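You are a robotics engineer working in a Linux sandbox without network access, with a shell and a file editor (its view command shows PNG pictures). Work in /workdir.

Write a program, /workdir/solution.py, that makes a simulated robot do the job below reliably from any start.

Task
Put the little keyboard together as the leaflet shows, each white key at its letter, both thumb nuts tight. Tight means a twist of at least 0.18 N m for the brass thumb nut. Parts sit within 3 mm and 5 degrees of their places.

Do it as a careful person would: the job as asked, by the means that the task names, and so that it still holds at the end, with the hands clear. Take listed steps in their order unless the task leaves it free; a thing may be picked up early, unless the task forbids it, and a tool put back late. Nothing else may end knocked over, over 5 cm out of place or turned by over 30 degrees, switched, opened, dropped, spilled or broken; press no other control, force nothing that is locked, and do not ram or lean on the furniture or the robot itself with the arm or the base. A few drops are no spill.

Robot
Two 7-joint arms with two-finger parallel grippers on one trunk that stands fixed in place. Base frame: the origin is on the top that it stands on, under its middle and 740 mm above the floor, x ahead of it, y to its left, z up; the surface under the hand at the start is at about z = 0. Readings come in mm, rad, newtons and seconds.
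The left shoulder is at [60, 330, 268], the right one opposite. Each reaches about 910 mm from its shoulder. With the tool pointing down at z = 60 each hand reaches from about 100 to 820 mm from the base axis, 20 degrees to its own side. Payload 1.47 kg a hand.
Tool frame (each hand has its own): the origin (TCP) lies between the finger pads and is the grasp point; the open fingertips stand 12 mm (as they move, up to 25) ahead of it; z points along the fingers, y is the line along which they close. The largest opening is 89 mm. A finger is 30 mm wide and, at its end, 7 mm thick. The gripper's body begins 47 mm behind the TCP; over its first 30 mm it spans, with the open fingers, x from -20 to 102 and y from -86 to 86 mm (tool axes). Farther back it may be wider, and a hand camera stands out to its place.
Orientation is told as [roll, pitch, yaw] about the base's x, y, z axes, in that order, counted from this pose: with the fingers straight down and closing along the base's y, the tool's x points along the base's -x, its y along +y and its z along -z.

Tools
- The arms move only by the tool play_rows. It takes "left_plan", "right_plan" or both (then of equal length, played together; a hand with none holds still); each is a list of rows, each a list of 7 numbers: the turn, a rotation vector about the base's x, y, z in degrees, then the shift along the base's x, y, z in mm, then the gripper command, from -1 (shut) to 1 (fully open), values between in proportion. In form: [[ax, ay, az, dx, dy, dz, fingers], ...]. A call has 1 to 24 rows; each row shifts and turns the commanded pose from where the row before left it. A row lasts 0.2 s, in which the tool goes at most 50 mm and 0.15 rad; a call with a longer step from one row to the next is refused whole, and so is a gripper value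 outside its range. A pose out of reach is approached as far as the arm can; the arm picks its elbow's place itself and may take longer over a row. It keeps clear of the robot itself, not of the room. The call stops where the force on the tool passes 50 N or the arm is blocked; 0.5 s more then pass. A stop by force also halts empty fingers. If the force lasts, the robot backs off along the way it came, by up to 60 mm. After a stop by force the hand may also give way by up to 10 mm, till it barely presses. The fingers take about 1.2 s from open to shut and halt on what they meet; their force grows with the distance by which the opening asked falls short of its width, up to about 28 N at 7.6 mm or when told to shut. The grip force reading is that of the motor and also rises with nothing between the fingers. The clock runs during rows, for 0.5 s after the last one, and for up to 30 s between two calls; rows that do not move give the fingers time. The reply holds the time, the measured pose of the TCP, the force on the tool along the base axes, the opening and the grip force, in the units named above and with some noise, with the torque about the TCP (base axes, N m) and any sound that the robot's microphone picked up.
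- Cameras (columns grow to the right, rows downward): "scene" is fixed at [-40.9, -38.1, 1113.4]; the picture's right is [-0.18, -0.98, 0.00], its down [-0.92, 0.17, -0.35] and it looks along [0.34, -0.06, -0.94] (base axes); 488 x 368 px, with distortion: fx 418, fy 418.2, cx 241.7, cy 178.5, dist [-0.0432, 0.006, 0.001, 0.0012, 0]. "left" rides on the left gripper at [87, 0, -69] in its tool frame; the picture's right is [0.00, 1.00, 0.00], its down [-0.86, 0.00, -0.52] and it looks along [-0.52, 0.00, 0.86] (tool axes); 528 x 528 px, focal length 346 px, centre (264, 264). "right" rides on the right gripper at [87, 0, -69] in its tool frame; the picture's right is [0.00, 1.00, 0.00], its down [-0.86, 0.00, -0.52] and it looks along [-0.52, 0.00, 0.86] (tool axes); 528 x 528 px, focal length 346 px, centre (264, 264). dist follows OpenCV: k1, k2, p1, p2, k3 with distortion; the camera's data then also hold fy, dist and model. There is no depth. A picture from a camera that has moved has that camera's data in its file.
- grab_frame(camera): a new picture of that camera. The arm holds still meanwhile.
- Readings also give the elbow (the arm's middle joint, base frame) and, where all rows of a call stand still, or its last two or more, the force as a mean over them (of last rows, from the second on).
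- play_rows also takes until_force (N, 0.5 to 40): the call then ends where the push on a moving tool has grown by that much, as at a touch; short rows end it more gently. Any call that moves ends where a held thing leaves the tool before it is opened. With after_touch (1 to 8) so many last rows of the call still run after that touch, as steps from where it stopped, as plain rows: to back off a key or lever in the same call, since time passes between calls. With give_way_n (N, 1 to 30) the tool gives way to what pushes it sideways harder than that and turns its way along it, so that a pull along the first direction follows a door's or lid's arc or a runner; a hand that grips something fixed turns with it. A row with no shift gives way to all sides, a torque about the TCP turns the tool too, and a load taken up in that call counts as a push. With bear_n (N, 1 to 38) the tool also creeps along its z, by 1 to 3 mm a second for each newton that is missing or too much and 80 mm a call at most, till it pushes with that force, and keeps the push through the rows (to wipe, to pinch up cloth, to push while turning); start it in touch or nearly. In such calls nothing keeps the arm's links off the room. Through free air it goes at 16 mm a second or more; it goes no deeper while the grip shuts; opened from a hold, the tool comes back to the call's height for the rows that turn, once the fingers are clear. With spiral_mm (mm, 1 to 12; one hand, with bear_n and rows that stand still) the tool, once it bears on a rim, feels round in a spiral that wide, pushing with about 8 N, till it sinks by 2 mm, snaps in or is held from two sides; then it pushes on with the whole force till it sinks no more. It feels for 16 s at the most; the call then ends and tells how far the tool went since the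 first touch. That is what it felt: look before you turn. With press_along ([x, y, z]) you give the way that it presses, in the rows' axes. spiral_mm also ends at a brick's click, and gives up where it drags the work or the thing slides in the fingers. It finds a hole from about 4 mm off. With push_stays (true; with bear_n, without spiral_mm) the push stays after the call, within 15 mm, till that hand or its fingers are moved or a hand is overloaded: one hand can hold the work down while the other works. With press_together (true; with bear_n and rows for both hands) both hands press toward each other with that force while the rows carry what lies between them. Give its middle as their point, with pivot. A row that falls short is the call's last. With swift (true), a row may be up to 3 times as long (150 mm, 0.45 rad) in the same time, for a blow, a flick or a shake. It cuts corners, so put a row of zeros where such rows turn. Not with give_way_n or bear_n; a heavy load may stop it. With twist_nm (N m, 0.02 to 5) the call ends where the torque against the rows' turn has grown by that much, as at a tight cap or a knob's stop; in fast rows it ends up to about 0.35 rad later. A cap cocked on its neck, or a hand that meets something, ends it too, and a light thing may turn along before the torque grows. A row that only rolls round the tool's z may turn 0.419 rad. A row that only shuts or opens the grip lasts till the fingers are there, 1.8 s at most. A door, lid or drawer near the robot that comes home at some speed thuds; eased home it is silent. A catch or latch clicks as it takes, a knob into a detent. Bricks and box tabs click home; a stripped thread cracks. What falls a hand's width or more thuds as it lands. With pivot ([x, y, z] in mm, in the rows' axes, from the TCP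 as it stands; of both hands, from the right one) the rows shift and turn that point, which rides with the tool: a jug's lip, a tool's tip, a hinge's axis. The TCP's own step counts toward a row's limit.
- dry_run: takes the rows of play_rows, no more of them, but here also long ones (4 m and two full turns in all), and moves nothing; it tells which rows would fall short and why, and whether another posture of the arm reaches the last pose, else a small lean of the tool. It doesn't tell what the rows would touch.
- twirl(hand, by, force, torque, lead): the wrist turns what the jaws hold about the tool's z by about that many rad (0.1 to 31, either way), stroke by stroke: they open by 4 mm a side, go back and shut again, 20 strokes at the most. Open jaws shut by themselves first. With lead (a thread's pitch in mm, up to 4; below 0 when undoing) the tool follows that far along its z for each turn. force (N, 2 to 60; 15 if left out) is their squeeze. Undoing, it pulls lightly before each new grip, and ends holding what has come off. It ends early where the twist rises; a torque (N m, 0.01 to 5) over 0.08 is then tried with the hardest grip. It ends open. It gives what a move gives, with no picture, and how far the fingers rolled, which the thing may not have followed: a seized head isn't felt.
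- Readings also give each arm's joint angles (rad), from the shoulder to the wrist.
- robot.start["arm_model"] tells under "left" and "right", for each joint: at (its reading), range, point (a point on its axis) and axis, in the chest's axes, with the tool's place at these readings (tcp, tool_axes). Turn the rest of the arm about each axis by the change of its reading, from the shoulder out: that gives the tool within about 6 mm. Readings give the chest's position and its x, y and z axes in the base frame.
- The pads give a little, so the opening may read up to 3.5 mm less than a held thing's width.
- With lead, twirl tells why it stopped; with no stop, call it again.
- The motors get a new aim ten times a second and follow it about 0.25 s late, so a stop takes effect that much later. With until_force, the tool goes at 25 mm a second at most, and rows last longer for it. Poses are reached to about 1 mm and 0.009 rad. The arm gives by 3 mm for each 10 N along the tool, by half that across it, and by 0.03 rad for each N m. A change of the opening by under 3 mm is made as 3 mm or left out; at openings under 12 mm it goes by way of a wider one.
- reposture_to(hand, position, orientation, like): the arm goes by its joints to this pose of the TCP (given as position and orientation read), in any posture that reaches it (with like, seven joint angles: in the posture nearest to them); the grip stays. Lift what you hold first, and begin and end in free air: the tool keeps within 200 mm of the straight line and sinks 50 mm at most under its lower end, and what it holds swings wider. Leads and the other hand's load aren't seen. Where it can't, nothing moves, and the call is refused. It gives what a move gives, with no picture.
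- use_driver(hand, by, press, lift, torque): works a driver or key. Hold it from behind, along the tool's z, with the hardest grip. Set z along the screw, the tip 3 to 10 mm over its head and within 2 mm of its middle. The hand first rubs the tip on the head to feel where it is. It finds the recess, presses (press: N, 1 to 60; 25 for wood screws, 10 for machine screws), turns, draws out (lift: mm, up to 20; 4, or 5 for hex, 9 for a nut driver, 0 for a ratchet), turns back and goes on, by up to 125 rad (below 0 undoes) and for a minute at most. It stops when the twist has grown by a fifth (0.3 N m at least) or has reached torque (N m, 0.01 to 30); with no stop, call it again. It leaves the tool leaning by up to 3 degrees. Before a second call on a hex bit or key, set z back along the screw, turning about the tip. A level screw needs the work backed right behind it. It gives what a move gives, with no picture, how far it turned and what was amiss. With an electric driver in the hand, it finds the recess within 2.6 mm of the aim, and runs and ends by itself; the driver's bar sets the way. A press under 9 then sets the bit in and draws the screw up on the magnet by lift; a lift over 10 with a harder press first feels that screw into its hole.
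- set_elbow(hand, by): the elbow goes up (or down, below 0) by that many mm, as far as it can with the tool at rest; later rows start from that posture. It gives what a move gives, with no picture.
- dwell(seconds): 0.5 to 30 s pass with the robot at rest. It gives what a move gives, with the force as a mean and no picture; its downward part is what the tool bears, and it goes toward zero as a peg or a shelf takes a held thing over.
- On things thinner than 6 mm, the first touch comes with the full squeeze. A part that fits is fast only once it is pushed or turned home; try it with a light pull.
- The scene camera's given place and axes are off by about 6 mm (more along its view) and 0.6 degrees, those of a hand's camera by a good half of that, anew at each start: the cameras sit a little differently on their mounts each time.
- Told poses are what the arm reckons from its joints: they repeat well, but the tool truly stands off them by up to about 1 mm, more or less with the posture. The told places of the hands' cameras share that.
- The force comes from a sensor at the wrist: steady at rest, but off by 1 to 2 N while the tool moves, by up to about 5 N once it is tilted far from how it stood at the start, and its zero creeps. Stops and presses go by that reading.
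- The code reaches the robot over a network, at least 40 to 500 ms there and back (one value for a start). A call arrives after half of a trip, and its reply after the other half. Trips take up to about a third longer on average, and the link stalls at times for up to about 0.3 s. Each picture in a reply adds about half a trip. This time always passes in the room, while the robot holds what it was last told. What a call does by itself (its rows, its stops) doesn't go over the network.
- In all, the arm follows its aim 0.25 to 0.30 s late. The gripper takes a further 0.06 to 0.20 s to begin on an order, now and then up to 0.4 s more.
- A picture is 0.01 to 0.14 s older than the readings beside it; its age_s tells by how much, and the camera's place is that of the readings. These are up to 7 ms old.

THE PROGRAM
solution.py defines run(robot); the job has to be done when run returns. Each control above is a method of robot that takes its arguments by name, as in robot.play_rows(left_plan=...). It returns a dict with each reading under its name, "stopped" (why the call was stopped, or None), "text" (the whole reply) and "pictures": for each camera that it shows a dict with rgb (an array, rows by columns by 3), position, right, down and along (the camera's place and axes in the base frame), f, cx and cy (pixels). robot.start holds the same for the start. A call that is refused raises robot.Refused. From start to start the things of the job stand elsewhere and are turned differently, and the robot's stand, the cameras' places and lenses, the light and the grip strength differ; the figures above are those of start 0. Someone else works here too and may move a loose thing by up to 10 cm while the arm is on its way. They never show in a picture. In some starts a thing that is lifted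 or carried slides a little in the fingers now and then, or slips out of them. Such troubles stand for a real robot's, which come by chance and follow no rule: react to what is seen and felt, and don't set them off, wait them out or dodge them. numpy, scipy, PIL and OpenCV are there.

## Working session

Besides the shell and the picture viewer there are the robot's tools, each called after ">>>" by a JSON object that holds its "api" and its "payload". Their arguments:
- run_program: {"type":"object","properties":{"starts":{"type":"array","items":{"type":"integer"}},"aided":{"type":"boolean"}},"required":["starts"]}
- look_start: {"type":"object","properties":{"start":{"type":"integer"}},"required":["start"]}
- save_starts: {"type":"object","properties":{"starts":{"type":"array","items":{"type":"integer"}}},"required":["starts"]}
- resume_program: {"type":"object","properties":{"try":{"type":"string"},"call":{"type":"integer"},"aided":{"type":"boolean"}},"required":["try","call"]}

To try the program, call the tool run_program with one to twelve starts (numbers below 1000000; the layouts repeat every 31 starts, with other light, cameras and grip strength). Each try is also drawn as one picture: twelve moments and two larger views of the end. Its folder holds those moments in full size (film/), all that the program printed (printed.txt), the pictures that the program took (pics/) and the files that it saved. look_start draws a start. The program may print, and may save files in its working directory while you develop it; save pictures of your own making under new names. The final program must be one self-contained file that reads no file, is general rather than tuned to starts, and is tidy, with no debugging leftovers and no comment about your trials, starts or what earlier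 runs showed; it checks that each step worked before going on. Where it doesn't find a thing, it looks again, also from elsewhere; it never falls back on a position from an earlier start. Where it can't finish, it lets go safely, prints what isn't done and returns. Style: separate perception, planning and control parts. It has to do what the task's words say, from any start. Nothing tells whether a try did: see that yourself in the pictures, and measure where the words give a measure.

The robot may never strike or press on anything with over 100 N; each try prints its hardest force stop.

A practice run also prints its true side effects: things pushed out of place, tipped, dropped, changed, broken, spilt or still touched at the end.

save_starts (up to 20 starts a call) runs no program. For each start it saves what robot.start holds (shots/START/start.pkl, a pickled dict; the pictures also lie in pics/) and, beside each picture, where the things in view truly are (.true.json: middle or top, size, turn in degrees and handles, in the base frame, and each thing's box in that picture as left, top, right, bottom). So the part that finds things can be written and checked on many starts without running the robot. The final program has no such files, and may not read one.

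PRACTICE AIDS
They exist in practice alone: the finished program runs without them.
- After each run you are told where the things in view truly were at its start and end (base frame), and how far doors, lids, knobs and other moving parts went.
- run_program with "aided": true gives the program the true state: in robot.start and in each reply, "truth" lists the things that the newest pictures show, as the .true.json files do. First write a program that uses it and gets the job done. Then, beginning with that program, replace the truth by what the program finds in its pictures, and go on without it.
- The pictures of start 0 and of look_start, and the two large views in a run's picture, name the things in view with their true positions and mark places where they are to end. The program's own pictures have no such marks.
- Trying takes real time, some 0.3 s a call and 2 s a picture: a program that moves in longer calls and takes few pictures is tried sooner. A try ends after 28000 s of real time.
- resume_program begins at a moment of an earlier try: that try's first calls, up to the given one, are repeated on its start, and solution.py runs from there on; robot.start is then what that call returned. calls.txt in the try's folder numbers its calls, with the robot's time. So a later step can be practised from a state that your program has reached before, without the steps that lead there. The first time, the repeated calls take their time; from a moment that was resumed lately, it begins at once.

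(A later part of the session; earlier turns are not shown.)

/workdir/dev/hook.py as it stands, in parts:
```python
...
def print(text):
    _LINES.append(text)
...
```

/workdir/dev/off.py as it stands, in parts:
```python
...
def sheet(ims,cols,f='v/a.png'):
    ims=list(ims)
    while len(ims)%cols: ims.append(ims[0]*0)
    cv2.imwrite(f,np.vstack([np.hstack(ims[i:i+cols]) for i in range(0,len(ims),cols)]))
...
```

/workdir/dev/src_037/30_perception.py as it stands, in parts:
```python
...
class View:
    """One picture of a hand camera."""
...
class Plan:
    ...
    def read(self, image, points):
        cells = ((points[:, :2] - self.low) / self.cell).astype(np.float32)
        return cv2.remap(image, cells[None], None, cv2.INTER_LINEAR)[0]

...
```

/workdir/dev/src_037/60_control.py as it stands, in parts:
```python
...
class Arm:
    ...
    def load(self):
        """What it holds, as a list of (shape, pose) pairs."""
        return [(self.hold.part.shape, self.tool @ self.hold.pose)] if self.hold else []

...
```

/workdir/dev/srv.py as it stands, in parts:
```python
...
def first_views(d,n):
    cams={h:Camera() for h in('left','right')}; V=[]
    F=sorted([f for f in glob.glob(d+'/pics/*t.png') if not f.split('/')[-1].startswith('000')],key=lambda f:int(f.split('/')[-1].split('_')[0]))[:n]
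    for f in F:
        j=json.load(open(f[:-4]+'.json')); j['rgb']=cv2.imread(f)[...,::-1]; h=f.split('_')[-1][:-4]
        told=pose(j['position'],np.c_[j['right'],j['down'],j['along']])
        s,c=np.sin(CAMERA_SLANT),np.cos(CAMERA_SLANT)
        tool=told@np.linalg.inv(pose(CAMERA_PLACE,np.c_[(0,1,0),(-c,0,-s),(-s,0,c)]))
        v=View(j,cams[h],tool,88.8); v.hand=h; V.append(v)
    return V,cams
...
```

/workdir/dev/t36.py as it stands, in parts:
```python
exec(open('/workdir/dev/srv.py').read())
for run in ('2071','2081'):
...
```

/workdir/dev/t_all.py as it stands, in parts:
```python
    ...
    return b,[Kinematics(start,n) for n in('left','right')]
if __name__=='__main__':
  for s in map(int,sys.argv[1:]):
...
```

```bash
cd /workdir && sed -n 400,780p src/30_perception.py
```

```text
def patch_pattern(length, width):
    """Weights that answer to a patch of a size with little of its paint around it."""
    def pattern(x, y):
        if length == width:
            beyond = np.hypot(x, y) - width / 2
        else:
            beyond = np.maximum(np.abs(x) - length / 2, np.abs(y) - width / 2)
        inside, around = np.clip(0.5 - beyond / 2, 0, 1), np.clip(3 - np.abs(beyond - 7) / 2, 0, 1)
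        return inside / inside.sum() - 0.9 * around / around.sum()
    return pattern


def letter_at(ring, views, obstacles, least):
    """The letter whose sticker colour covers a least share of a ring; "" if none does, None if it is hidden."""
    views = [view for view in views if view.shows(ring, obstacles).all()]
    if not views:
        return None
    share, letter = max((np.mean([view.sample(view.paint(letter), ring).mean() for view in views]), letter)
                        for letter in WHITE_LANES)
    return letter if share > least else ""


def paint_share(part, where, views, obstacles):
    """How much of a part at a pose shows its paint, in the view that shows it best."""
    points = apply(where, part.core)
    shown = [(view, view.shows(points, obstacles)) for view in views]
    return max([view.sample(view.paint(part.paint), points[seen]).mean()
                for view, seen in shown if seen.sum() > 8], default=0.0)


def sticker_agreement(part, where, views, obstacles):
    """How well the stickers in the views agree with a part at a pose, from 0 to 1."""
    if part.letter is None:
        return 1.0
    centre = np.array([head_offset(part.letter), STICKER_Y, WHITE_HEIGHT])
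    facing = [view for view in views if unit(view.eye - apply(where, centre)) @ where[:3, 2] > 0.35]
    if facing:
        letter = letter_at(apply(where, circle(centre, STICKER_RADIUS - 2)), facing, obstacles, 0.25)
        if letter == "" and part.letter == "C'":
            return 0.85  # its pale sticker may drown in glare, and no other key has its shape
        return float(letter in (part.letter, None))
    ends = apply(where, [centre - Z * WHITE_HEIGHT / 2, (0, -11, WHITE_HEIGHT / 2)]) + Z * WHITE_HEIGHT / 2
    return float(not any(letter_at(circle(end, STICKER_RADIUS - 3), views, obstacles, least)
                         for end, least in zip(ends, (0.25, 0.55))))


class EdgeMap:
    """A view's edges by the way in which they run, laid on a plan at some height."""

    angles = np.arange(12) * np.pi / 12

    def __init__(self, view, plan, height):
        self.view, self.plan, self.height = view, plan, height
        (picture,), (seen,) = plan.layers([view], [np.log(view.balanced() + 25)], height)
        down, right = np.gradient(picture, axis=(0, 1))
        across = np.array([np.linalg.norm(down * np.cos(a) - right * np.sin(a), axis=2) for a in self.angles])
        crest = across.max(0) > 0.7 * cv2.dilate(across.max(0), np.ones((3, 3)))
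        self.edges = (seen * crest * np.clip((across - 3 * np.roll(across, 6, 0)) / 0.1, 0, 1)).astype(np.float32)
        self.colour = np.ones_like(self.edges[0])

    def cells(self, points):
        eye = self.view.eye
        places = eye + (points - eye) * (self.height - eye[2]) / (points[:, 2:] - eye[2])
        return (places[:, :2] - self.plan.low) / self.plan.cell

    def trace(self, shape, where):
        """The index of the angle, the column and the row for each point of a shape's outline."""
        outline = Outline(self.view, shape, where)
        cells = self.cells(outline.points)
        along = self.cells(outline.points + outline.tangents) - cells
        ways = np.round(np.arctan2(along[:, 1], along[:, 0]) / self.angles[1]) % len(self.angles)
        return np.c_[ways, cells].round().astype(int)

    def erase(self, shape, where):
        for way, x, y in self.trace(shape, where).clip((0, 1, 1)):
            self.edges[np.arange(way - 1, way + 2) % len(self.angles), y - 1:y + 2, x - 1:x + 2] = 0

    def ask_for(self, paint):
        """Makes it count that a shape is filled evenly with a paint."""
        self.colour = self.plan.mosaic([self.view], [self.view.paint(paint)], self.height) * (1 - self.edges.max(0))

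    def matches(self, shape, where, headings, count):
        """Level shifts and turns of a pose that lay the shape's outline on the edges, the best first."""
        middle, rim = apply(where, shape.middle), max(self.edges.shape)
        edges = [np.pad(cv2.GaussianBlur(layer, (0, 0), 0.8), rim) for layer in self.edges]
        colour = np.pad(self.colour, rim, "edge")
        corner = np.r_[0, rim - (middle[:2] - self.plan.low) / self.plan.cell].round().astype(int)
        _, rows, columns = self.edges.shape
        peaks = []
        for angle in headings:
            trace = self.trace(shape, pose(middle) @ turn(Z * angle) @ pose(-middle) @ where) + corner
            trace = trace[::1 + len(trace) // 300]
            inner = ((trace + trace.mean(0)) / 2).round().astype(int)
            response = (np.mean([edges[way][y:y + rows, x:x + columns] for way, x, y in trace], 0)
                        * np.mean([colour[y:y + rows, x:x + columns] for _, x, y in inner[::3]], 0))
            tops = (response == cv2.dilate(response, np.ones((9, 9)))) & (response > 0.7 * response.max())
            peaks += [(merit, place, angle) for merit, place in zip(response[tops], self.plan.points[tops])]
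        found = []
        for _, place, angle in sorted(peaks, key=lambda p: -p[0]):
            if len(found) < count and all(np.linalg.norm(place - p) > 12 or abs(wrap(angle - a)) > 2 for p, a in found):
                found.append((place, angle))
        return [pose(place + Z * middle[2]) @ turn(Z * angle) @ pose(-middle) @ where for place, angle in found]


class Bench:
    """What is known of where the things are."""

    def __init__(self):
        self.parts = kit()
        self.board = self.chassis = None
        self.assembly = CHASSIS

    def things(self, but=None):
        """The assembly and the loose parts, as (shape, pose) pairs."""
        return [(self.assembly, self.chassis)] + [(p.shape, p.pose) for p in self.parts
                                                   if p.pose is not None and p is not but]

    def things_near(self, point, but=None):
        return [(shape, where) for shape, where in self.things(but)
                if shape.distance(apply(inverse(where), [point]))[0] < 110]

    def obstacles(self, but=None):
        return self.things(but) + [(SURROUNDINGS, self.board), (STAND, np.eye(4))]

    def set_seated(self, part, where):
        """Counts a part to the assembly, at a pose in the chassis' frame, or with None no longer."""
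        part.seated, part.pose = where, None
        self.assembly = joined([(CHASSIS, np.eye(4))] + [(p.shape, p.seated) for p in self.parts
                                                         if p.seated is not None], 4.0)

    def swap_twins(self, part):
        """Lets each loose part that is just like this one stand for the next."""
        twins = [p for p in self.parts if p.seated is None and (p.paint, p.letter) == (part.paint, part.letter)]
        for twin, place in zip(twins, [(p.pose, p.last_seen) for p in twins[1:] + twins[:1]]):
            twin.pose, twin.last_seen = place

    def board_margin(self, points):
        """How far points lie within the board's edge."""
        return (np.array(BOARD_SIZE) / 2 - np.abs(apply(inverse(self.board), points)[..., :2])).min(-1)

    def on_chassis(self, points):
        return (np.abs(apply(inverse(self.chassis), points)[..., :2]) < CHASSIS.high[:2]).all(-1)

    def settled(self, part, where, tipping=0.4):
        """The pose let down onto the bench, the board or the assembly; a long part may tip lengthwise."""
        points, middle = apply(where, part.shape.points), apply(where, part.shape.middle)
        feet = apply(inverse(self.chassis), points * (1, 1, 0))
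        ground = np.maximum(BOARD_TOP * (self.board_margin(points) > 3),
                            100 * self.assembly.leaves(feet, np.zeros_like(feet) + 100 * Z))
        along = unit(where[:3, np.argmax(part.shape.high - part.shape.low)] * (1, 1, 0))
        slopes = np.linspace(-tipping, tipping, 81) if part.axis is None else np.zeros(1)
        lifts = (ground - points[:, 2] - np.outer(slopes, (points - middle) @ along)).max(1)
        tipped = turn(np.cross(along, Z) * slopes[lifts.argmin()])
        return pose(middle + Z * lifts.min()) @ tipped @ pose(-middle) @ where

    def patches(self, part, views, plan, count):
        """The likeliest unclaimed patches of the part's paint, as poses on the bench."""
        ground = BOARD_TOP * (self.board_margin(plan.points) > 0)
        height = cv2.GaussianBlur(ground, (0, 0), 10 / plan.cell) + 0.6 * np.ptp(part.shape.corners[:, 2])
        free = [1 - cv2.dilate(sum(v.silhouette(shape.solids, where) for shape, where in self.things(part)),
                               np.ones((3, 3), np.uint8)).clip(0, 1) for v in views]
        image = plan.mosaic(views, [v.paint(part.paint) * f for v, f in zip(views, free)], height)
        if part.letter:
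            sticker = plan.mosaic(views, [v.paint(part.letter) * f for v, f in zip(views, free)], height + 7)
            image = np.maximum(image, sticker)
            sticker = cv2.dilate(cv2.GaussianBlur(sticker, (0, 0), 4 / plan.cell), np.ones((5, 5), np.uint8))
        headings = np.radians(np.arange(0, 180, 3) if part.axis is None else [0])
        matches = [plan.match(image, patch_pattern(*size), size[0] / 2 + 16, headings) for size in part.footprints]
        response, bearing = np.take_along_axis(np.array(matches), np.argmax(matches, 0)[None, :1], 0)[0]
        response[self.on_chassis(plan.points) | (self.board_margin(plan.points) < -190)] = 0
        for shape, where in self.obstacles()[-2:]:
            likely = response > 0.15
            response[likely] *= shape.distance(apply(inverse(where), plan.points[likely] + 20 * Z)) > 0
        found = []
        while len(found) < 12 and response.max() > 0.15:
            best = np.unravel_index(response.argmax(), response.shape)
            patch, merit = pose(plan.points[best]) @ turn(Z * bearing[best]), response[best]
            if part.letter:
                ends = apply(patch, np.outer((-1, 1), X) * (STICKER_Y - part.shape.middle[1]))
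                merit *= 1 + 3 * plan.read(sticker, ends).max()
            found.append((merit, patch))
            local = np.abs(apply(inverse(patch), plan.points))
            response[(local[..., 0] < 0.7 * part.footprints[0][0]) & (local[..., 1] < part.footprints[0][1])] = 0
        return [patch for _, patch in sorted(found, key=lambda f: -f[0])[:count]]

    def tested(self, part, guess, views, level_reaches, free_reaches):
        """A guess fitted to the views: how believable it is, and the pose."""
        place = apply(guess, part.shape.middle)
        near = self.things_near(place, part)
        where = fit(part.shape, guess, views, near, LEVEL_SLACK, level_reaches)
        where = fit(part.shape, where, views, near, LOOSE_SLACK, free_reaches)
        if part.axis is not None and abs(where[2, :3] @ part.axis) < 0.99:
            up, spoke = where[2, :3], np.roll(part.axis, 2)
            where = where @ turn(part.axis * np.arctan2(np.cross(spoke, up) @ part.axis, spoke @ up))
        obstacles = self.obstacles(part)
        sunk = np.any([shape.distance(apply(inverse(at) @ where, part.core)) < 0 for shape, at in obstacles], 0)
        afloat = max(0, gap([(part.shape, where)], obstacles) - 5)
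        colours = min(1, 2 * paint_share(part, where, views, near)) * sticker_agreement(part, where, views, near)
        doubt = part.doubt + CLUTTER * self.on_chassis(place) + sunk.mean() + 0.03 * afloat
        if part.telltale:
            doubt += 0.5 * max(0, support(part.telltale, where, views, near) - 0.15)
        return support(part.shape, where, views, near) * colours - doubt, where

    def improved(self, part, trial, views):
        """Where a trial fits only in part, tries it slid and rolled lengthwise, higher and lower."""
        along, middle = np.eye(3)[np.argmax(part.shape.high - part.shape.low)], pose(part.shape.middle)
        changes = ([pose(along * slide) for slide in (-21, -13, -6, 6, 13, 21)]
                   + [middle @ turn(along * roll) @ inverse(middle) for roll in (-0.9, -0.45, 0.45, 0.9, np.pi)])
        reached = 0.2
        while reached + 0.02 < trial[0] < CERTAIN:
            reached, where = trial
            guesses = [where @ change for change in changes] + [shift(z=rise) @ where for rise in (-8, 0, 8)]
            trial = best_of([trial] + [self.tested(part, guess, views, (), (5, 4, 3, 2, 1)) for guess in guesses])
        return trial

    def search(self, part, views, plan, guesses=(), least=BELIEVABLE):
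        """Looks for a part at some guessed poses and within a plan; tells whether it was found."""
        trials = [self.improved(part, self.tested(part, guess, views, (4,), (4, 3, 2, 1)), views) for guess in guesses]
        for patch in self.patches(part, views, plan, 4):
            seeing = [v for v in views if v.shows(circle(patch[:3, 3] + 20 * Z, 20)).mean() > 0.7]
            seeing = sorted(seeing, key=lambda v: np.linalg.norm(v.eye - patch[:3, 3]))[:3]
            rests = [self.settled(part, patch @ rest @ pose(-part.shape.middle), tipping) for rest in part.rests
                     for tipping in ((0.4, 0) if abs(self.board_margin(patch[:3, 3])) < 20 else (0.4,))]
            rough = sorted((self.tested(part, r, seeing, (9, 6, 4), (4, 2)) for r in rests), key=lambda t: -t[0])
            for _, where in rough[:3]:
                trials += [self.tested(part, pose(patch[:3, 0] * slide) @ where, seeing, (), (4, 3, 2, 1))
                           for slide in (0, -6, 6, -13, 13)]
            if best_of(trials)[0] > CERTAIN:
                break
        return self.believe(part, trials, least)

    @staticmethod
    def believe(part, trials, least):
        """Takes the best trial as the part's pose if it is good enough, else at most as a place to look."""
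        belief, where = best_of(trials)
        part.belief = belief  #DEV
        note("search", part.name, belief, where, part)  #DEV
        part.pose = where if belief > least else None
        if belief > (0.3 if part.last_seen is None else BELIEVABLE):
            part.last_seen = where
        return part.pose is not None

    def search_all(self, views):
        """Looks for all parts; those that are seen most clearly claim their patches first."""
        for least, part in itertools.product((CERTAIN, BELIEVABLE), self.parts):
            if part.pose is None:
                part.last_seen = None
                self.search(part, views, self.whole_plan(), least=least)

    def search_assembly(self, part, views, thorough):
        """Looks for a part that has fallen onto the assembly, in views from straight above."""
        rests = {tuple(rest[2, :3].round(1)): rest for rest in part.rests if np.abs(rest[2, :3]).max() > 0.9}
        rolls, count, followed = ((0, -0.4, 0.4), 9, 40) if thorough else ((0,), 6, 4)
        headings, guesses = np.radians(np.arange(0, 360, 3 if part.axis is None else 15)), []
        for view in views:
            x, y, _ = view.eye
            edges = EdgeMap(view, Plan((x - 130, y - 130), (x + 130, y + 130), 1.5), ON_THE_KEYS)
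            edges.erase(self.assembly, self.chassis)
            edges.ask_for(part.paint)
            for rest, roll in itertools.product(rests.values(), rolls):
                lying = shift(x + 20, y, ON_THE_KEYS) @ turn(X * roll) @ rest @ pose(-part.shape.middle)
                guesses += edges.matches(part.shape, lying, headings, count)
        guesses = [self.settled(part, guess) for guess in guesses] + guesses * thorough
        rough = [self.tested(part, guess, views, (), (6, 4, 3)) for guess in guesses]
        trials, places = [], []
        for trial in sorted(rough, key=lambda t: -t[0]):
            place = apply(trial[1], part.shape.middle)
            if len(trials) < followed and sum(np.linalg.norm(place - other) < 20 for other in places) < 3:
                trials.append(self.improved(part, trial, views))
                places.append(place)
        return self.believe(part, trials, BELIEVABLE)

    def whole_plan(self):
        x, y = self.board[:2, 3]
        return Plan((20, y - 680), (x + 360, y + 680), 2)

    def locate(self, part, views):
        """Looks for a part around where it was last seen, and checks on the others in view."""
        x, y, _ = apply(part.last_seen, part.shape.middle)
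        plan, gone = Plan((x - 260, y - 260), (x + 260, y + 260), 2), []
        for other in self.parts:
            if other is not part and other.pose is not None and all(
                    v.shows(apply(other.pose, other.core)).mean() > 0.8 for v in views):
                belief, where = self.tested(other, other.pose, views, (3,), (3, 2, 1))
                other.pose = where if belief > BELIEVABLE - 0.15 else None
                gone += [other] * (other.pose is None)
        found = self.search(part, views, plan, [part.last_seen])
        for other in gone:
            self.search(other, views, plan)
        return found

    def still_there(self, part, earlier, view):
        """Refines a part's pose with a new view; tells whether that view bears it out."""
        near = self.things_near(apply(part.pose, part.shape.middle), part)
        views = earlier + [view]
        _, where = self.tested(part, part.pose, views, (), (2, 1, 1))
        flat = self.settled(part, levelled(where, part.shape.middle), 0)
        apart = np.abs(apply(flat, part.shape.corners) - apply(where, part.shape.corners)).max()
        flat = fit(part.shape, flat, views, near, FLAT_SLACK, (2, 1, 1))
        loss = support(part.shape, where, views, near) - support(part.shape, flat, views, near)
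        if apart < (5 if loss < 0.05 else 2):
            where = flat
        closest = fit(part.shape, where, [view], near, (0.3, 0.3, 0.3, 0.005, 0.005, 0.005), (1, 1))
        note("still", part.name, support(part.shape, closest, [view], near), where, part)  #DEV
        if support(part.shape, closest, [view], near) < 0.45:
            return False
        part.pose = part.last_seen = where
        return True

    def fit_chassis(self, guesses, views, obstacles, reaches):
        """Takes the chassis' pose from the best guess, or from a key further on; tells whether the views show it."""
        def best(poses):
            fits = [fit(self.assembly, guess, views, obstacles, FLAT_SLACK, reaches) for guess in poses]
            return best_of((support(self.assembly, where, views, obstacles), where) for where in fits)

        belief, where = best(guesses)
        if belief < CERTAIN:
            rival = best(where @ shift(side * step) for side in (-1, 1) for step in (LANES[0], KEY_PITCH))
            belief, where = rival if rival[0] > belief + 0.06 else (belief, where)
        note("chassis", "", belief, where)  #DEV
        if belief > CHASSIS_SEEN:
            self.chassis = where
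        return belief > CHASSIS_SEEN

    def track_chassis(self, views, obstacles=()):
        """Refines the chassis' pose; tells whether the views show it there."""
        return self.fit_chassis([self.chassis], views, obstacles, (3, 2, 1, 0.5))

    def relocate_chassis(self, view, obstacles):
        """Looks for the chassis around its last place, in a view from high up; tells whether it was found."""
        x, y = self.chassis[:2, 3]
        edges = EdgeMap(view, Plan((x - 340, y - 340), (x + 340, y + 340), 3),
                        BOARD_TOP + self.assembly.points[:, 2].mean())
        guesses = edges.matches(self.assembly, self.chassis, np.radians(np.arange(-60, 61, 1.5)), 4)
        return self.fit_chassis(guesses, [view], obstacles, (8, 5, 3, 2))

    def sits(self, part, views):
        """The part's pose in the chassis' frame if the views show it in its seat rather than above, else None."""
        others = [(CHASSIS, self.chassis)] + [(p.shape, self.chassis @ p.seated)
                                              for p in self.parts if p.seated is not None and p is not part]
        fits = [fit(part.shape, shift(z=rise) @ self.chassis @ part.seat, views, others, SEAT_SLACK, (2, 1.5, 1))
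                for rise in (0, 5, 10)]
        edges, where = best_of((support(part.shape, at, views, others) - 0.18 * (at is not fits[0]), at) for at in fits)
        local = inverse(self.chassis) @ where
        belief = (edges + paint_share(part, where, views, others)) / 2
        note("sits", part.name, belief, where, part, difference(local, part.seat))  #DEV
        return local if part.fits(local) and belief > 0.4 + 2 * part.doubt else None


def find_in_hand(part, expected, view, obstacles=()):
    """A held part's pose in the tool frame; between the pads it can only slide and swivel.

    One view tells little of depth, so the part is taken not to have slid unless the view says so.
    """
    pads = shift(z=fingertip(view.opening) - 5)
    swivels = part.axis is None or abs(expected[1, :3] @ part.axis) < 0.9
    firm, loose = (2, 0.5, 0.1, 0.02, 0.005, 0.006), (2, 0.5, 2, 0.02, 0.1 if swivels else 0.002, 0.006)

    def tested(slide, sink, swivel, slack):
        guess = view.tool @ pads @ turn(Y * swivel) @ inverse(pads) @ shift(slide, 0, sink) @ expected
        where = fit(part.shape, guess, [view], obstacles, slack, (2.5, 1.5, 0.8, 0.5), view.tool[:3, :3])
        moved = difference(inverse(view.tool @ pads) @ where @ inverse(expected) @ pads, np.eye(4))
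        doubt = 0.09 * (slack is loose) + 0.01 * min(np.linalg.norm(moved[:3]), 10) + 0.1 * abs(moved[4])
        return support(part.shape, where, [view], obstacles) - doubt, where

    trials = [tested(0, 0, 0, firm), tested(0, 0, 0, loose)]
    for angles in ((0,), (-0.1, 0.1), (-0.2, 0.2), (-0.33, 0.33), (-0.48, 0.48))[:5 if swivels else 1]:
        enough, slides = (0.67, range(-12, 13, 3)) if any(angles) else (0.72, range(-24, 25, 3))
        if best_of(trials)[0] < enough:
            trials += [tested(*way, loose) for way in itertools.product(slides, (-3, 0, 3, 6), angles)]
    belief, where = best_of(trials)
    note("inhand", part.name, belief, where, part, difference(inverse(view.tool) @ where, expected))  #DEV
    return inverse(view.tool) @ where if belief > 0.4 else None
```

```bash
cd /workdir && cat src/60_control.py; sed -n 150,331p src/20_kit.py
```

```text
# =============================================================================
# Control
# =============================================================================

MAX_ROWS = 24
ROW_TURN = 0.14
TOUCH_FORCE, FIRM_FORCE = 5.0, 10.0


class Setback(Exception):
    """A step did not work; the job looks again and starts it anew."""


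class Link:
    """The connection to the robot; it keeps the newest readings."""

    def __init__(self, robot):
        self.robot = robot
        self.readings = robot.start

    def call(self, control, **arguments):
        try:
            self.readings = getattr(self.robot, control)(**arguments)
        except self.robot.Refused as refusal:
            raise Setback(f"{control} was refused: {refusal}") from refusal
        return self.readings


class Arm:
    """Moves one arm and keeps track of the pose that it was last told to take, and of what it holds."""

    def __init__(self, link, name):
        self.link, self.name = link, name
        self.kinematics = Kinematics(link.robot.start, name)
        self.camera = Camera()
        self.hold = None
        self.asked_opening = self.opening
        self.aim, self.aim_weight = self.tool, 1

    def reading(self, what):
        return np.array(self.link.readings[f"{self.name}_{what}"], float)

    @property
    def tool(self):
        axes = Rotation.from_euler("xyz", self.reading("orientation")).as_matrix() @ np.diag([-1, 1, -1.0])
        return pose(self.reading("position"), axes)

    @property
    def opening(self):
        return float(self.reading("opening"))

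    @property
    def joints(self):
        return self.reading("joint angles")

    @property
    def load(self):
        """What it holds, as a list of (shape, pose) pairs."""
        return [(self.hold.part.shape, self.tool @ self.hold.pose)] if self.hold else []

    def look(self):
        picture = self.link.robot.grab_frame(camera=self.name)["pictures"][self.name]
        return View(picture, self.camera, self.tool, self.opening)

    def play(self, steps, **options):
        """Plays steps of shift and turn; gives the reason if they were stopped."""
        fingers = float(np.clip(2 * self.asked_opening / FULL_OPENING - 1, -1, 1))
        for first in range(0, len(steps), MAX_ROWS):
            batch = steps[first:first + MAX_ROWS]
            rows = [[*np.degrees(s[3:]).tolist(), *s[:3].tolist(), fingers] for s in batch]
            stopped = self.link.call("play_rows", **{f"{self.name}_plan": rows}, **options)["stopped"]
            if stopped:
                self.aim, self.aim_weight = self.tool, 0
                return stopped
            for step in batch:
                self.aim = nudged(self.aim, step)
        self.settle_aim()
        return None

    def settle_aim(self):
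        """Averages the readings in free air, which scatter about the commanded pose."""
        if np.linalg.norm(self.reading("contact_force")) > 4 + 4 * lean(self.aim):
            return
        error = difference(self.tool, self.aim)
        if np.abs(error[:3]).max() > 2 or np.abs(error[3:]).max() > 0.02:
            self.aim_weight = 0
        self.aim_weight = min(self.aim_weight + 1, 8)
        self.aim = nudged(self.aim, error / self.aim_weight)

    def steps_to(self, target, stride):
        step = difference(target, self.aim)
        count = int(max(np.linalg.norm(step[:3]) / stride, np.linalg.norm(step[3:]) / ROW_TURN)) + 1
        return [step / count] * count

    def check(self, stopped=None):
        if self.hold and self.opening < self.hold.width - 4.5:
            raise Setback("it left the fingers")
        if stopped:
            raise Setback(f"the arm stopped: {stopped}")

    def move(self, target, stride=25.0):
        """Goes straight to a pose near by."""
        self.check(self.play(self.steps_to(target, stride)))

    def feel(self, target, stride=4.0, force=TOUCH_FORCE):
        """Goes straight towards a pose until it touches something; gives the distance that is left."""
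        self.play(self.steps_to(target, stride), until_force=force)
        self.check()
        return float(np.linalg.norm(difference(target, self.tool)[:3]))

    def feel_for_hole(self):
        """Rubs what it holds round in a spiral until it sinks."""
        sank = self.play([np.zeros(6)] * 2, bear_n=6, spiral_mm=5)
        note("spiral", "", self.opening, self.tool)  #DEV
        self.aim, self.aim_weight = self.tool, 0
        if not sank:
            self.feel(shift(z=0.3) @ self.aim)  # a guarded step takes off the push that is left
        self.check()

    def reposture(self, target):
        """Goes to a pose by the joints, into the elbow-up posture."""
        joints = self.kinematics.solve(target)
        if joints is None:
            raise Setback("the place is out of reach")
        orientation = Rotation.from_matrix(target[:3, :3] @ np.diag([-1, 1, -1.0])).as_euler("xyz")
        try:
            reply = self.link.call("reposture_to", hand=self.name, position=target[:3, 3].tolist(),
                                   orientation=orientation.tolist(), like=joints.tolist())
        except Setback:
            self.kinematics.refused.append(joints)
            raise
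        self.aim, self.aim_weight = self.tool, 1
        self.check(reply["stopped"])

    def set_opening(self, opening):
        self.asked_opening = min(opening, FULL_OPENING)
        if abs(self.opening - self.asked_opening) > 2:
            self.play([np.zeros(6)] * 2)

    def grasp(self, hold, where):
        """Shuts the fingers on a part at a pose; tells whether what they met is as wide as the part."""
        wide = self.asked_opening
        self.set_opening(0)
        note("grasp", hold.part.name, self.opening, self.tool)  #DEV
        if -3.5 < self.opening - hold.width < 2.5:
            self.hold = hold
            hold.take(inverse(self.tool) @ where)
        else:
            self.set_opening(wide)
        return self.hold is not None

    def release(self, opening):
        self.hold = None
        self.set_opening(opening)

    def screw(self, torque, lead):
        """Turns on what is between the fingers; gives the way made along the thread, and whether the torque was met."""
        reply = self.link.call("twirl", hand=self.name, by=31, force=15, torque=torque, lead=lead)
        self.aim, self.aim_weight, self.asked_opening = self.tool, 1, self.opening
        stopped = reply["stopped"]
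        note("twirl", stopped, reply.get("fingers rolled", -99), self.tool)  #DEV
        if stopped and "torque" not in stopped:
            raise Setback(f"the turning stopped: {stopped}")
        return lead * reply["fingers rolled"] / (2 * np.pi), bool(stopped)
                      (45, -100), (10, -80), (half + 1, tip - 52)])]
    return [prism((-width, width), [(s * y, z) for y, z in outline])
            for s in (-1, 1) for width, outline in outlines]


def pad_edges(opening):
    """Points on the edges of the pads that stand out in the hand's picture, their tangents, and the way out."""
    tip = fingertip(opening) - 2
    rows = [((x, s * opening / 2, tip), X, Z) for s in (-1, 1) for x in np.arange(-11, 12, 1.5)]
    rows += [((-14.35, s * opening / 2, tip - z), Z, -X) for s in (-1, 1) for z in np.arange(3, 30, 1.5)]
    return [np.array(column) for column in zip(*rows)]


@functools.lru_cache(maxsize=None)
def hand_shape(narrow, wide):
    """The room that the hand takes up while its fingers move between two openings."""
    fingers = [Solid(np.r_[a.corners, b.corners]) for a, b in zip(finger_solids(narrow), finger_solids(wide))]
    return Shape(fingers + [box((-20, 20), (-45, 45), (-80, -47)), box((-40, 40), (-52, 52), (-150, -77)),
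                            box((-68, -40), (-25, 25), (-140, -85)), box((20, 110), (-30, 30), (-125, -47)),
                            cylinder((0, 0, -225), 50, 150, 2, 8)], spacing=6.0)


class Grip:
    """A way to hold a part: a point of it between the pads, where the fingers point, and the camera's side.

    on_pad: where that point lies on the pads, in tool axes from the middle of their end
    """

    def __init__(self, point, along, camera_side, width, cost=0.0, lean=0.0, on_pad=(0, 0, 0), seats=False):
        axes = np.c_[camera_side, np.cross(along, camera_side), along]
        self.tool = pose(point, axes) @ turn(Y * lean) @ inverse(pose(on_pad + Z * fingertip(width)))
        self.along, self.width, self.cost, self.seats = along, round(width, 1), cost + abs(lean), seats
        self.firm = not any(on_pad)


def spare_grips(tips, along, across, width, cost=0.5):
    """Grips that serve to move a part or to turn it over, though not to seat it."""
    return [Grip(tips - 12 * abs(np.sin(lean)) * along, along, side * across, width, cost, lean)
            for side in (1, -1) for lean in (0, -0.18, 0.18, -0.35, 0.35, -0.7, 0.7)]


def nips(edge, along, across, width, bites):
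    """Grips on just the edge of a part, by the pads' ends or corners, to get it out of a cramped place."""
    ways = [(0, 0)] + [(way * lean, -way * 10.5) for way in (1, -1) for lean in (0, 0.35, 0.78)]
    return [Grip(edge, along, side * across, width, 0.6 + 8 / bite + abs(aside) / 50, lean, (aside, 0, -bite))
            for side in (1, -1) for lean, aside in ways for bite in bites]


def tab_grips():
    """Grips on a key's tab, for when nothing else of it is free."""
    return [grip for side in (-1, 1)
            for grip in spare_grips((side * 2.5, 0, TAB_HEIGHT / 2), side * X, Y, TAB_HEIGHT, 1.5)
            + spare_grips((0, 0, TAB_HEIGHT / 2 + side * 2.5), side * Z, Y, TAB_WIDTH, 1.5)]


def turns(axis, count):
    return [turn(axis * 2 * np.pi * k / count) for k in range(count)]


class Part:
    """One loose piece of the kit, and what is known of it.

    paint, footprints: its colour, and the lengths and widths of the patch that it may show from above
    doubt, telltale: how easily shadows and other things pass for it, and edges that it must not show
    rests: the ways in which it may lie when that patch runs along x
    symmetries: the turns that leave it as it is
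    entry, leeway: how high over its seat it first meets the chassis, and from how far it finds its own way
    pose, last_seen: where it lies loose, and where it is to be looked for
    seated: its pose in the chassis' frame, once it is in place
    """

    letter, axis, doubt, telltale, leeway, on_studs, needs_turning = None, None, 0.0, None, 3.5, False, False
    symmetries = [np.eye(4)]

    def __init__(self, name, shape, seat):
        self.name, self.shape, self.seat = name, shape, seat
        self.pose, self.last_seen, self.seated = None, None, None
        points = np.random.default_rng(0).uniform(shape.low, shape.high, (400, 3))
        self.core = points[shape.distance(points) < -1.5]

    def misfit(self, where):
        """How far a pose in the chassis' frame is from the seat: distance and angle."""
        distance = np.linalg.norm(apply(where, self.shape.middle) - apply(self.seat, self.shape.middle))
        if self.axis is not None:
            return distance, min(angle_between((where @ s)[:3, :3] @ self.axis, self.axis) for s in self.symmetries)
        return distance, min(np.linalg.norm(turn_vector(where @ s)) for s in self.symmetries)

    def fits(self, where, distance=2.5, angle=0.07):
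        return bool(np.less(self.misfit(where), (distance, angle)).all())


class WhiteKey(Part):
    paint, footprints, entry = "white", [(146, 18)], PIN_TOP - KEY_SEAT
    rests = [turn(Z * np.pi / 2) @ way @ roll for roll in turns(Y, 8) for way in turns(Z, 2)]

    def __init__(self, letter):
        lane = WHITE_LANES[letter]
        super().__init__(f"white key {letter}", white_key_shape(letter), shift(PIN_X[lane], PIN_Y, KEY_SEAT))
        self.letter, tail = letter, LANES[lane] - 1
        self.grips = [Grip((0, y, WHITE_HEIGHT - depth), -Z, Y, tail, abs(y + 68) / 100 + (12 - depth) / 40, seats=True)
                      for y in (-76, -68, -56, -40) for depth in (12, 8)]
        for y in (-68, -40):
            self.grips += spare_grips((0, y, 7), -Z, Y, tail) + spare_grips((0, y, 11), Z, Y, tail)
        for side, shallow in itertools.product((-1, 1), (0, 4, 6.5)):
            tips = (head_offset(letter) - side * shallow, -118, WHITE_HEIGHT / 2)
            self.grips += spare_grips(tips, side * X, Y, WHITE_HEIGHT, 0.5 + shallow / 20)
        for side in (-1, 1):
            self.grips += spare_grips((side * 2.5, -34, WHITE_HEIGHT / 2), side * X, Y, WHITE_HEIGHT, 1.0)
            self.grips += spare_grips((head_offset(letter), -122, 9 + side * 2), side * Z, Y, HEAD_WIDTH, 1.0)
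        self.grips += tab_grips()


class BlackKey(Part):
    paint, footprints, doubt, entry = "black", [(100, 15), (90, 30)], 0.08, PIN_TOP - KEY_SEAT
    rests = [turn(Z * np.pi / 2) @ way @ roll for roll in turns(Y, 4) for way in turns(Z, 2)]

    def __init__(self, number, lane):
        super().__init__(f"black key {number}", black_key_shape(), shift(PIN_X[lane], PIN_Y, KEY_SEAT))
        self.grips = [Grip((0, y, BLACK_HEIGHT - 10), -Z, Y, BLACK_WIDTH, abs(y + 56) / 100, seats=True)
                      for y in (-76, -66, -56, -46, -36)]
        for y in (-78, -56, -36):
            self.grips += spare_grips((0, y, 15), -Z, Y, BLACK_WIDTH, 0.5 + abs(y + 56) / 100)
        self.grips += spare_grips((0, -56.2, 13.5), -Z, X, 77.7, 1.3)
        self.grips += spare_grips((0, -36, 12), Z, Y, BLACK_WIDTH) + tab_grips()
        for side in (-1, 1):
            self.grips += spare_grips((side * 2.5, -80, BLACK_HEIGHT / 2), side * X, Y, BLACK_HEIGHT)
            self.grips += spare_grips((side * 2.5, -32, BLACK_HEIGHT / 2), side * X, Y, BLACK_HEIGHT, 0.7)


class Wheel(Part):
    footprints, entry, leeway, axis = [(42, 42)], BLOCK_TOP + WHEEL_RADIUS - WHEEL_SEAT, 7.0, X
    rests = turns(Z, 12)[:6] + [way @ turn(Y * 1.25) for way in turns(Z, 4)]
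    symmetries = [way @ roll for way in turns(Z, 2) for roll in turns(X, 24)]

    def __init__(self, name, paint, x):
        super().__init__(name, wheel_shape(), shift(x, WHEEL_Y, WHEEL_SEAT))
        self.paint = paint
        self.grips = [Grip((0, 0, 10), -Z, Y, WHEEL_WIDTH, seats=True)]
        self.grips += spare_grips((-4, 0, 0), -X, Z, 2 * WHEEL_RADIUS)
        self.grips += nips(Z * WHEEL_RADIUS, -Z, Y, WHEEL_WIDTH, (6, 12))
        self.grips += nips(X * WHEEL_WIDTH / 2, -X, Z, 2 * WHEEL_RADIUS, (5, 9))


class Cover(Part):
    paint, footprints, entry, leeway, on_studs = "red", [(236, 30)], STUD_TOP - COVER_SEAT, 15.0, True
    rests, symmetries, telltale = turns(X, 4), turns(Z, 2), upturned_hollow()

    def __init__(self):
        super().__init__("hinge cover", cover_shape(), shift(np.mean(STUD_X), PIN_Y, COVER_SEAT))
        _, width, height = COVER_SIZE
        self.grips = [Grip((76, 0, height - 8), -Z, side * X, width, seats=True) for side in (-1, 1)]
        for x in (0, 45, 80):
            self.grips += spare_grips((x, 0, height - 11), -Z, X, width, 0.5 + x / 100)
        for x, cost in ((25, 0.5), (75, 1.2)):
            self.grips += spare_grips((x, 0, 11), Z, X, width, cost)
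            for side in (-1, 1):
                self.grips += spare_grips((x, 0, height / 2), side * Y, X, height, cost)


class Nut(Part):
    paint, footprints, entry, leeway, axis, on_studs = "brass", [(26, 26)], STUD_TOP - NUT_SEAT, 9.0, Z, True
    rests = turns(X, 2) + [way @ turn(X * np.pi / 2) for way in turns(Z, 8)]
    symmetries = turns(Z, 12)

    def __init__(self, number, x):
        super().__init__(f"thumb nut {number}", nut_shape(), shift(x, PIN_Y, NUT_SEAT))
        self.needs_turning = True
        self.grips = [Grip((0, 0, NUT_HEIGHT - depth), -Z, X, 2 * NUT_RADIUS, (10 - depth) / 10, seats=True)
                      for depth in (10, 7)]
        self.grips += spare_grips((0, 0, NUT_HEIGHT - 10), -Z, X, 2 * NUT_RADIUS)
        self.grips += [Grip((0, 0, 4), Z, X, 14, 0.5), Grip((0, -4, -11), -Y, Z, 14, 0.5),
                       Grip((0, -4, -11), -Y, -Z, 14, 0.5)]
        self.grips += nips(Z * NUT_HEIGHT, -Z, X, 2 * NUT_RADIUS, (4, 6, 9)) + nips((0, 0, 0), Z, X, 14, (4,))
        self.grips += nips((0, NUT_RADIUS, (NUT_COLLAR + NUT_HEIGHT) / 2), -Y, X, NUT_HEIGHT - NUT_COLLAR, (4, 5.5))


def kit():
    """The parts, in the order of the leaflet."""
    return ([WhiteKey(letter) for letter in WHITE_LANES]
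            + [BlackKey(k + 1, lane) for k, lane in enumerate(BLACK_LANES)]
            + [Wheel("pitch wheel", "orange", WHEEL_X[0]), Wheel("modulation wheel", "grey", WHEEL_X[1]), Cover()]
            + [Nut(k + 1, x) for k, x in enumerate(STUD_X)])
```

```bash
cd /workdir; cat > dev/t38.py <<'E'
import glob,sys
for r in sys.argv[1:]:
    tot=[]
    for d in sorted(glob.glob('runs/%s_*'%r)):
        L=[l.split() for l in open(d+'/calls.txt') if l[0].isdigit()]
        if len(L)<100: continue
        idx=[int(L[i][0]) for i in range(1,len(L)) if L[i][3]==L[i-1][3]=='grab_frame']
        tot.append(len(idx)); print(d[5:],len(L),idx)
    print(r,'mean',sum(tot)/len(tot))
E
python3 dev/t38.py 022 028 029 036 037; ls runs/037_start326/pics | head -8; cat runs/037_start326/pics/005*json | head -c 600
```

```text
022_start252 597 [104, 134, 188]
022_start256 496 []
022_start261 623 [250, 256, 262]
022_start262 532 []
022_start266 564 [491]
022_start268 541 [460, 468, 525]
022_start270 538 [427, 433]
022_start272 553 [372, 378]
022_start274 534 []
022_start275 493 [321]
022_start277 524 [200, 230]
022_start278 532 []
022 mean 1.4166666666666667
028_start248 530 []
028_start249 528 [321]
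028_start253 612 [240]
028_start254 595 [126]
028_start257 560 []
028_start258 583 []
028_start260 553 [448, 480]
028_start265 520 []
028_start267 525 []
028_start269 606 [255]
028_start271 613 [348, 354, 360, 366, 372]
028_start273 513 []
028 mean 0.9166666666666666
029_start250 566 [128]
029_start251 546 []
029_start259 671 []
029_start263 559 []
029_start264 550 [152, 230]
029_start276 546 [200]
029_start283 593 [104]
029_start292 638 [201, 554]
029_start293 540 []
029_start297 566 []
029_start309 585 [161, 167, 291]
029 mean 0.9090909090909091
036_start2000 523 []
036_start2015 516 []
036_start2034 566 [176, 513]
036_start2043 564 [128, 206]
036_start2053 579 [210]
036_start2071 817 []
036_start2072 531 []
036_start2081 593 [200]
036_start2100 625 [56, 62, 68, 288, 547]
036_start2113 613 [170, 176, 475, 593]
036_start2116 549 []
036_start255 540 []
036 mean 1.25
037_start310 517 []
037_start313 543 [80]
037_start315 600 [463, 580]
037_start318 504 []
037_start321 555 []
037_start323 618 [201, 329, 335, 341, 347, 353]
037_start326 597 [128, 230, 354, 360, 366, 372, 378, 518]
037_start328 568 [514]
037_start331 584 [387]
037_start335 517 [104, 110, 116]
037_start337 508 [321, 427, 454]
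037_start339 543 [490]
037 mean 2.1666666666666665
000_left.json
000_left.png
000_right.json
000_right.png
000_scene.json
000_scene.png
005_left.json
005_left.png
{"position": [369.4, 79.3, 420.0], "right": [-0.0009, -1.0, -0.0064], "down": [-1.0, 0.0009, 0.0022], "along": [-0.0022, 0.0064, -1.0], "f": 345.7, "cx": 264.0, "cy": 264.0, "age_s": 0.022}
```

```bash
cd /workdir && cat > dev/t39.py <<'E'
exec(open('dev/srv.py').read())
def view_at(d,n,c,opening):
    f=glob.glob(d+'/pics/%03d_*t.png'%(n+1))[0]
    j=json.load(open(f[:-4]+'.json')); j['rgb']=cv2.imread(f)[...,::-1]; h=f.split('_')[-1][:-4]
    return View(j,c[h],None,opening)
if __name__=='__main__':
    ims=[]
    for d,ns in (('runs/037_start323',(323,325,328,334,340,358)),('runs/037_start326',(348,350,353,359,365,383)),('runs/028_start271',(342,344,347,353,359,377))):
        for n in ns:
            f=glob.glob(d+'/pics/%03d_*t.png'%(n+1))
            if not f: print('none',d,n); ims.append(np.zeros((420,280,3),np.uint8)); continue
            j=json.load(open(f[0][:-4]+'.json')); print(d,n,f[0][-9:],j['position'])
            im=cv2.imread(f[0]); im=(255*(im/255.)**.6).astype(np.uint8)[60:480,124:404].copy()
            cv2.putText(im,'%s %d'%(d[-3:],n),(5,20),0,.6,(0,255,255),2); ims.append(im)
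    sheet(ims,6)
E
python3 dev/t39.py
```

```text
runs/037_start323 323 right.png [593.6, -180.5, 234.4]
runs/037_start323 325 right.png [549.3, -69.6, 234.2]
none runs/037_start323 328
none runs/037_start323 334
none runs/037_start323 340
none runs/037_start323 358
none runs/037_start326 348
none runs/037_start326 350
runs/037_start326 353 right.png [567.7, -202.6, 156.7]
none runs/037_start326 359
runs/037_start326 365 right.png [545.8, 68.6, 143.1]
none runs/037_start326 383
none runs/028_start271 342
none runs/028_start271 344
none runs/028_start271 347
none runs/028_start271 353
none runs/028_start271 359
none runs/028_start271 377
```

View /workdir/v/a.png

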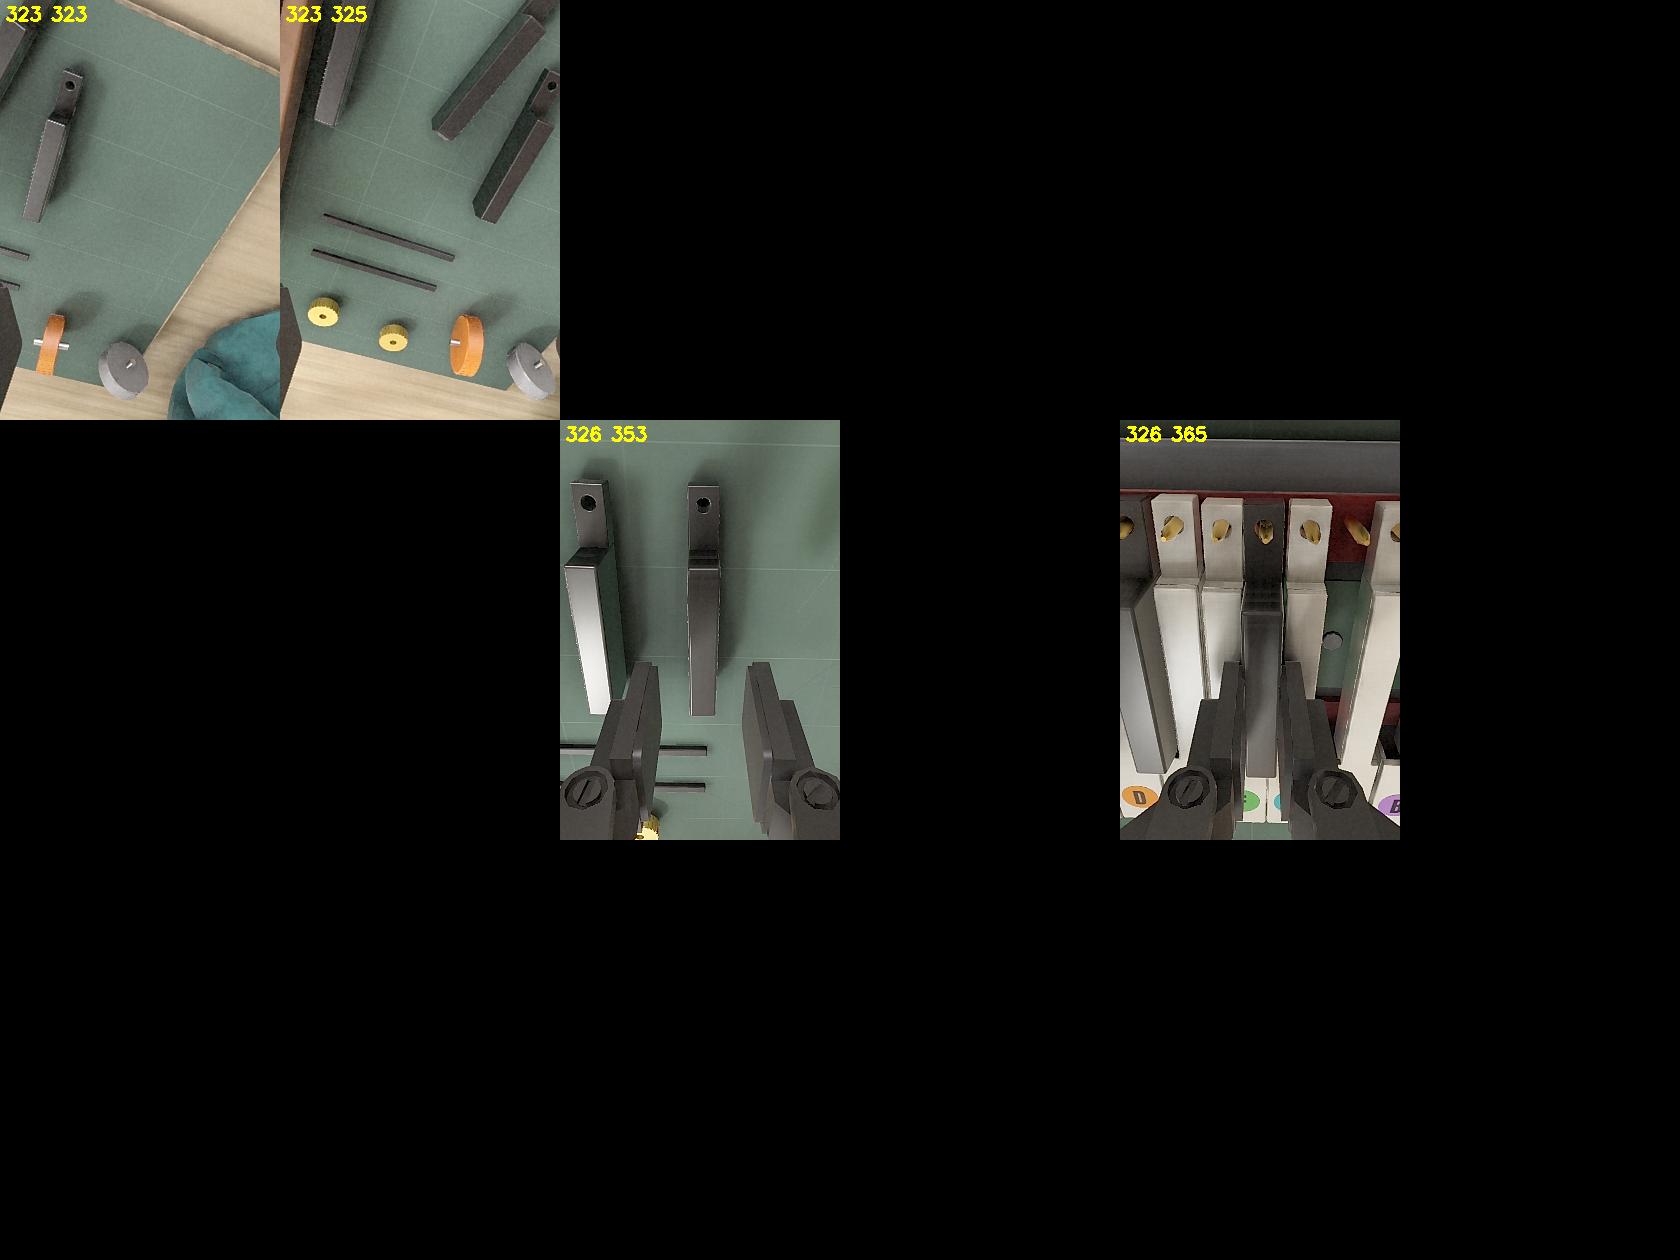

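```bash
cd /workdir && cat > dev/t39.py <<'E'
exec(open('dev/srv.py').read())
def files(d):
    L=[l.split() for l in open(d+'/calls.txt') if l[0].isdigit()]
    G=[int(l[0]) for l in L if l[3]=='grab_frame']
    F=sorted([f for f in glob.glob(d+'/pics/*t.png') if not f.split('/')[-1].startswith('000')],key=lambda f:int(f.split('/')[-1].split('_')[0]))
    assert len(F)==len(G),(len(F),len(G))
    return dict(zip(G,F))
def view_at(f,c,opening):
    j=json.load(open(f[:-4]+'.json')); j['rgb']=cv2.imread(f)[...,::-1]; h=f.split('_')[-1][:-4]
    return View(j,c[h],None,opening)
if sys.argv[0].endswith('t39.py'):
    ims=[]
    for d,ns in (('runs/037_start323',(323,325,328,334,340,358)),('runs/037_start326',(348,350,353,359,365,383)),('runs/028_start271',(342,344,347,353,359,377))):
        F=files(d)
        for n in ns:
            f=F[n]
            j=json.load(open(f[:-4]+'.json')); print(d,n,f[-9:],j['position'])
            im=cv2.imread(f); im=(255*(im/255.)**.6).astype(np.uint8)[60:480,124:404].copy()
            cv2.putText(im,'%s %d'%(d[-3:],n),(5,20),0,.6,(0,255,255),2); ims.append(im)
    sheet(ims,6)
E
python3 dev/t39.py
```

```text
runs/037_start323 323 right.png [546.2, 91.5, 215.3]
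runs/037_start323 325 right.png [545.4, 93.2, 173.3]
runs/037_start323 328 right.png [545.9, 92.3, 147.2]
runs/037_start323 334 right.png [546.1, 92.0, 147.5]
runs/037_start323 340 right.png [552.7, 91.0, 144.5]
runs/037_start323 358 right.png [550.8, 89.9, 160.8]
runs/037_start326 348 right.png [545.8, 43.3, 214.3]
runs/037_start326 350 right.png [544.0, 43.5, 175.5]
runs/037_start326 353 right.png [544.6, 42.7, 150.9]
runs/037_start326 359 right.png [543.5, 42.8, 152.0]
runs/037_start326 365 right.png [543.7, 42.0, 151.9]
runs/037_start326 383 right.png [538.1, 40.2, 157.4]
runs/028_start271 342 right.png [545.3, -181.7, 213.7]
runs/028_start271 344 right.png [542.5, -179.1, 175.5]
runs/028_start271 347 right.png [542.2, -179.3, 163.5]
runs/028_start271 353 right.png [543.3, -180.7, 147.2]
runs/028_start271 359 right.png [543.7, -179.2, 146.5]
runs/028_start271 377 right.png [542.5, -178.6, 146.7]
```

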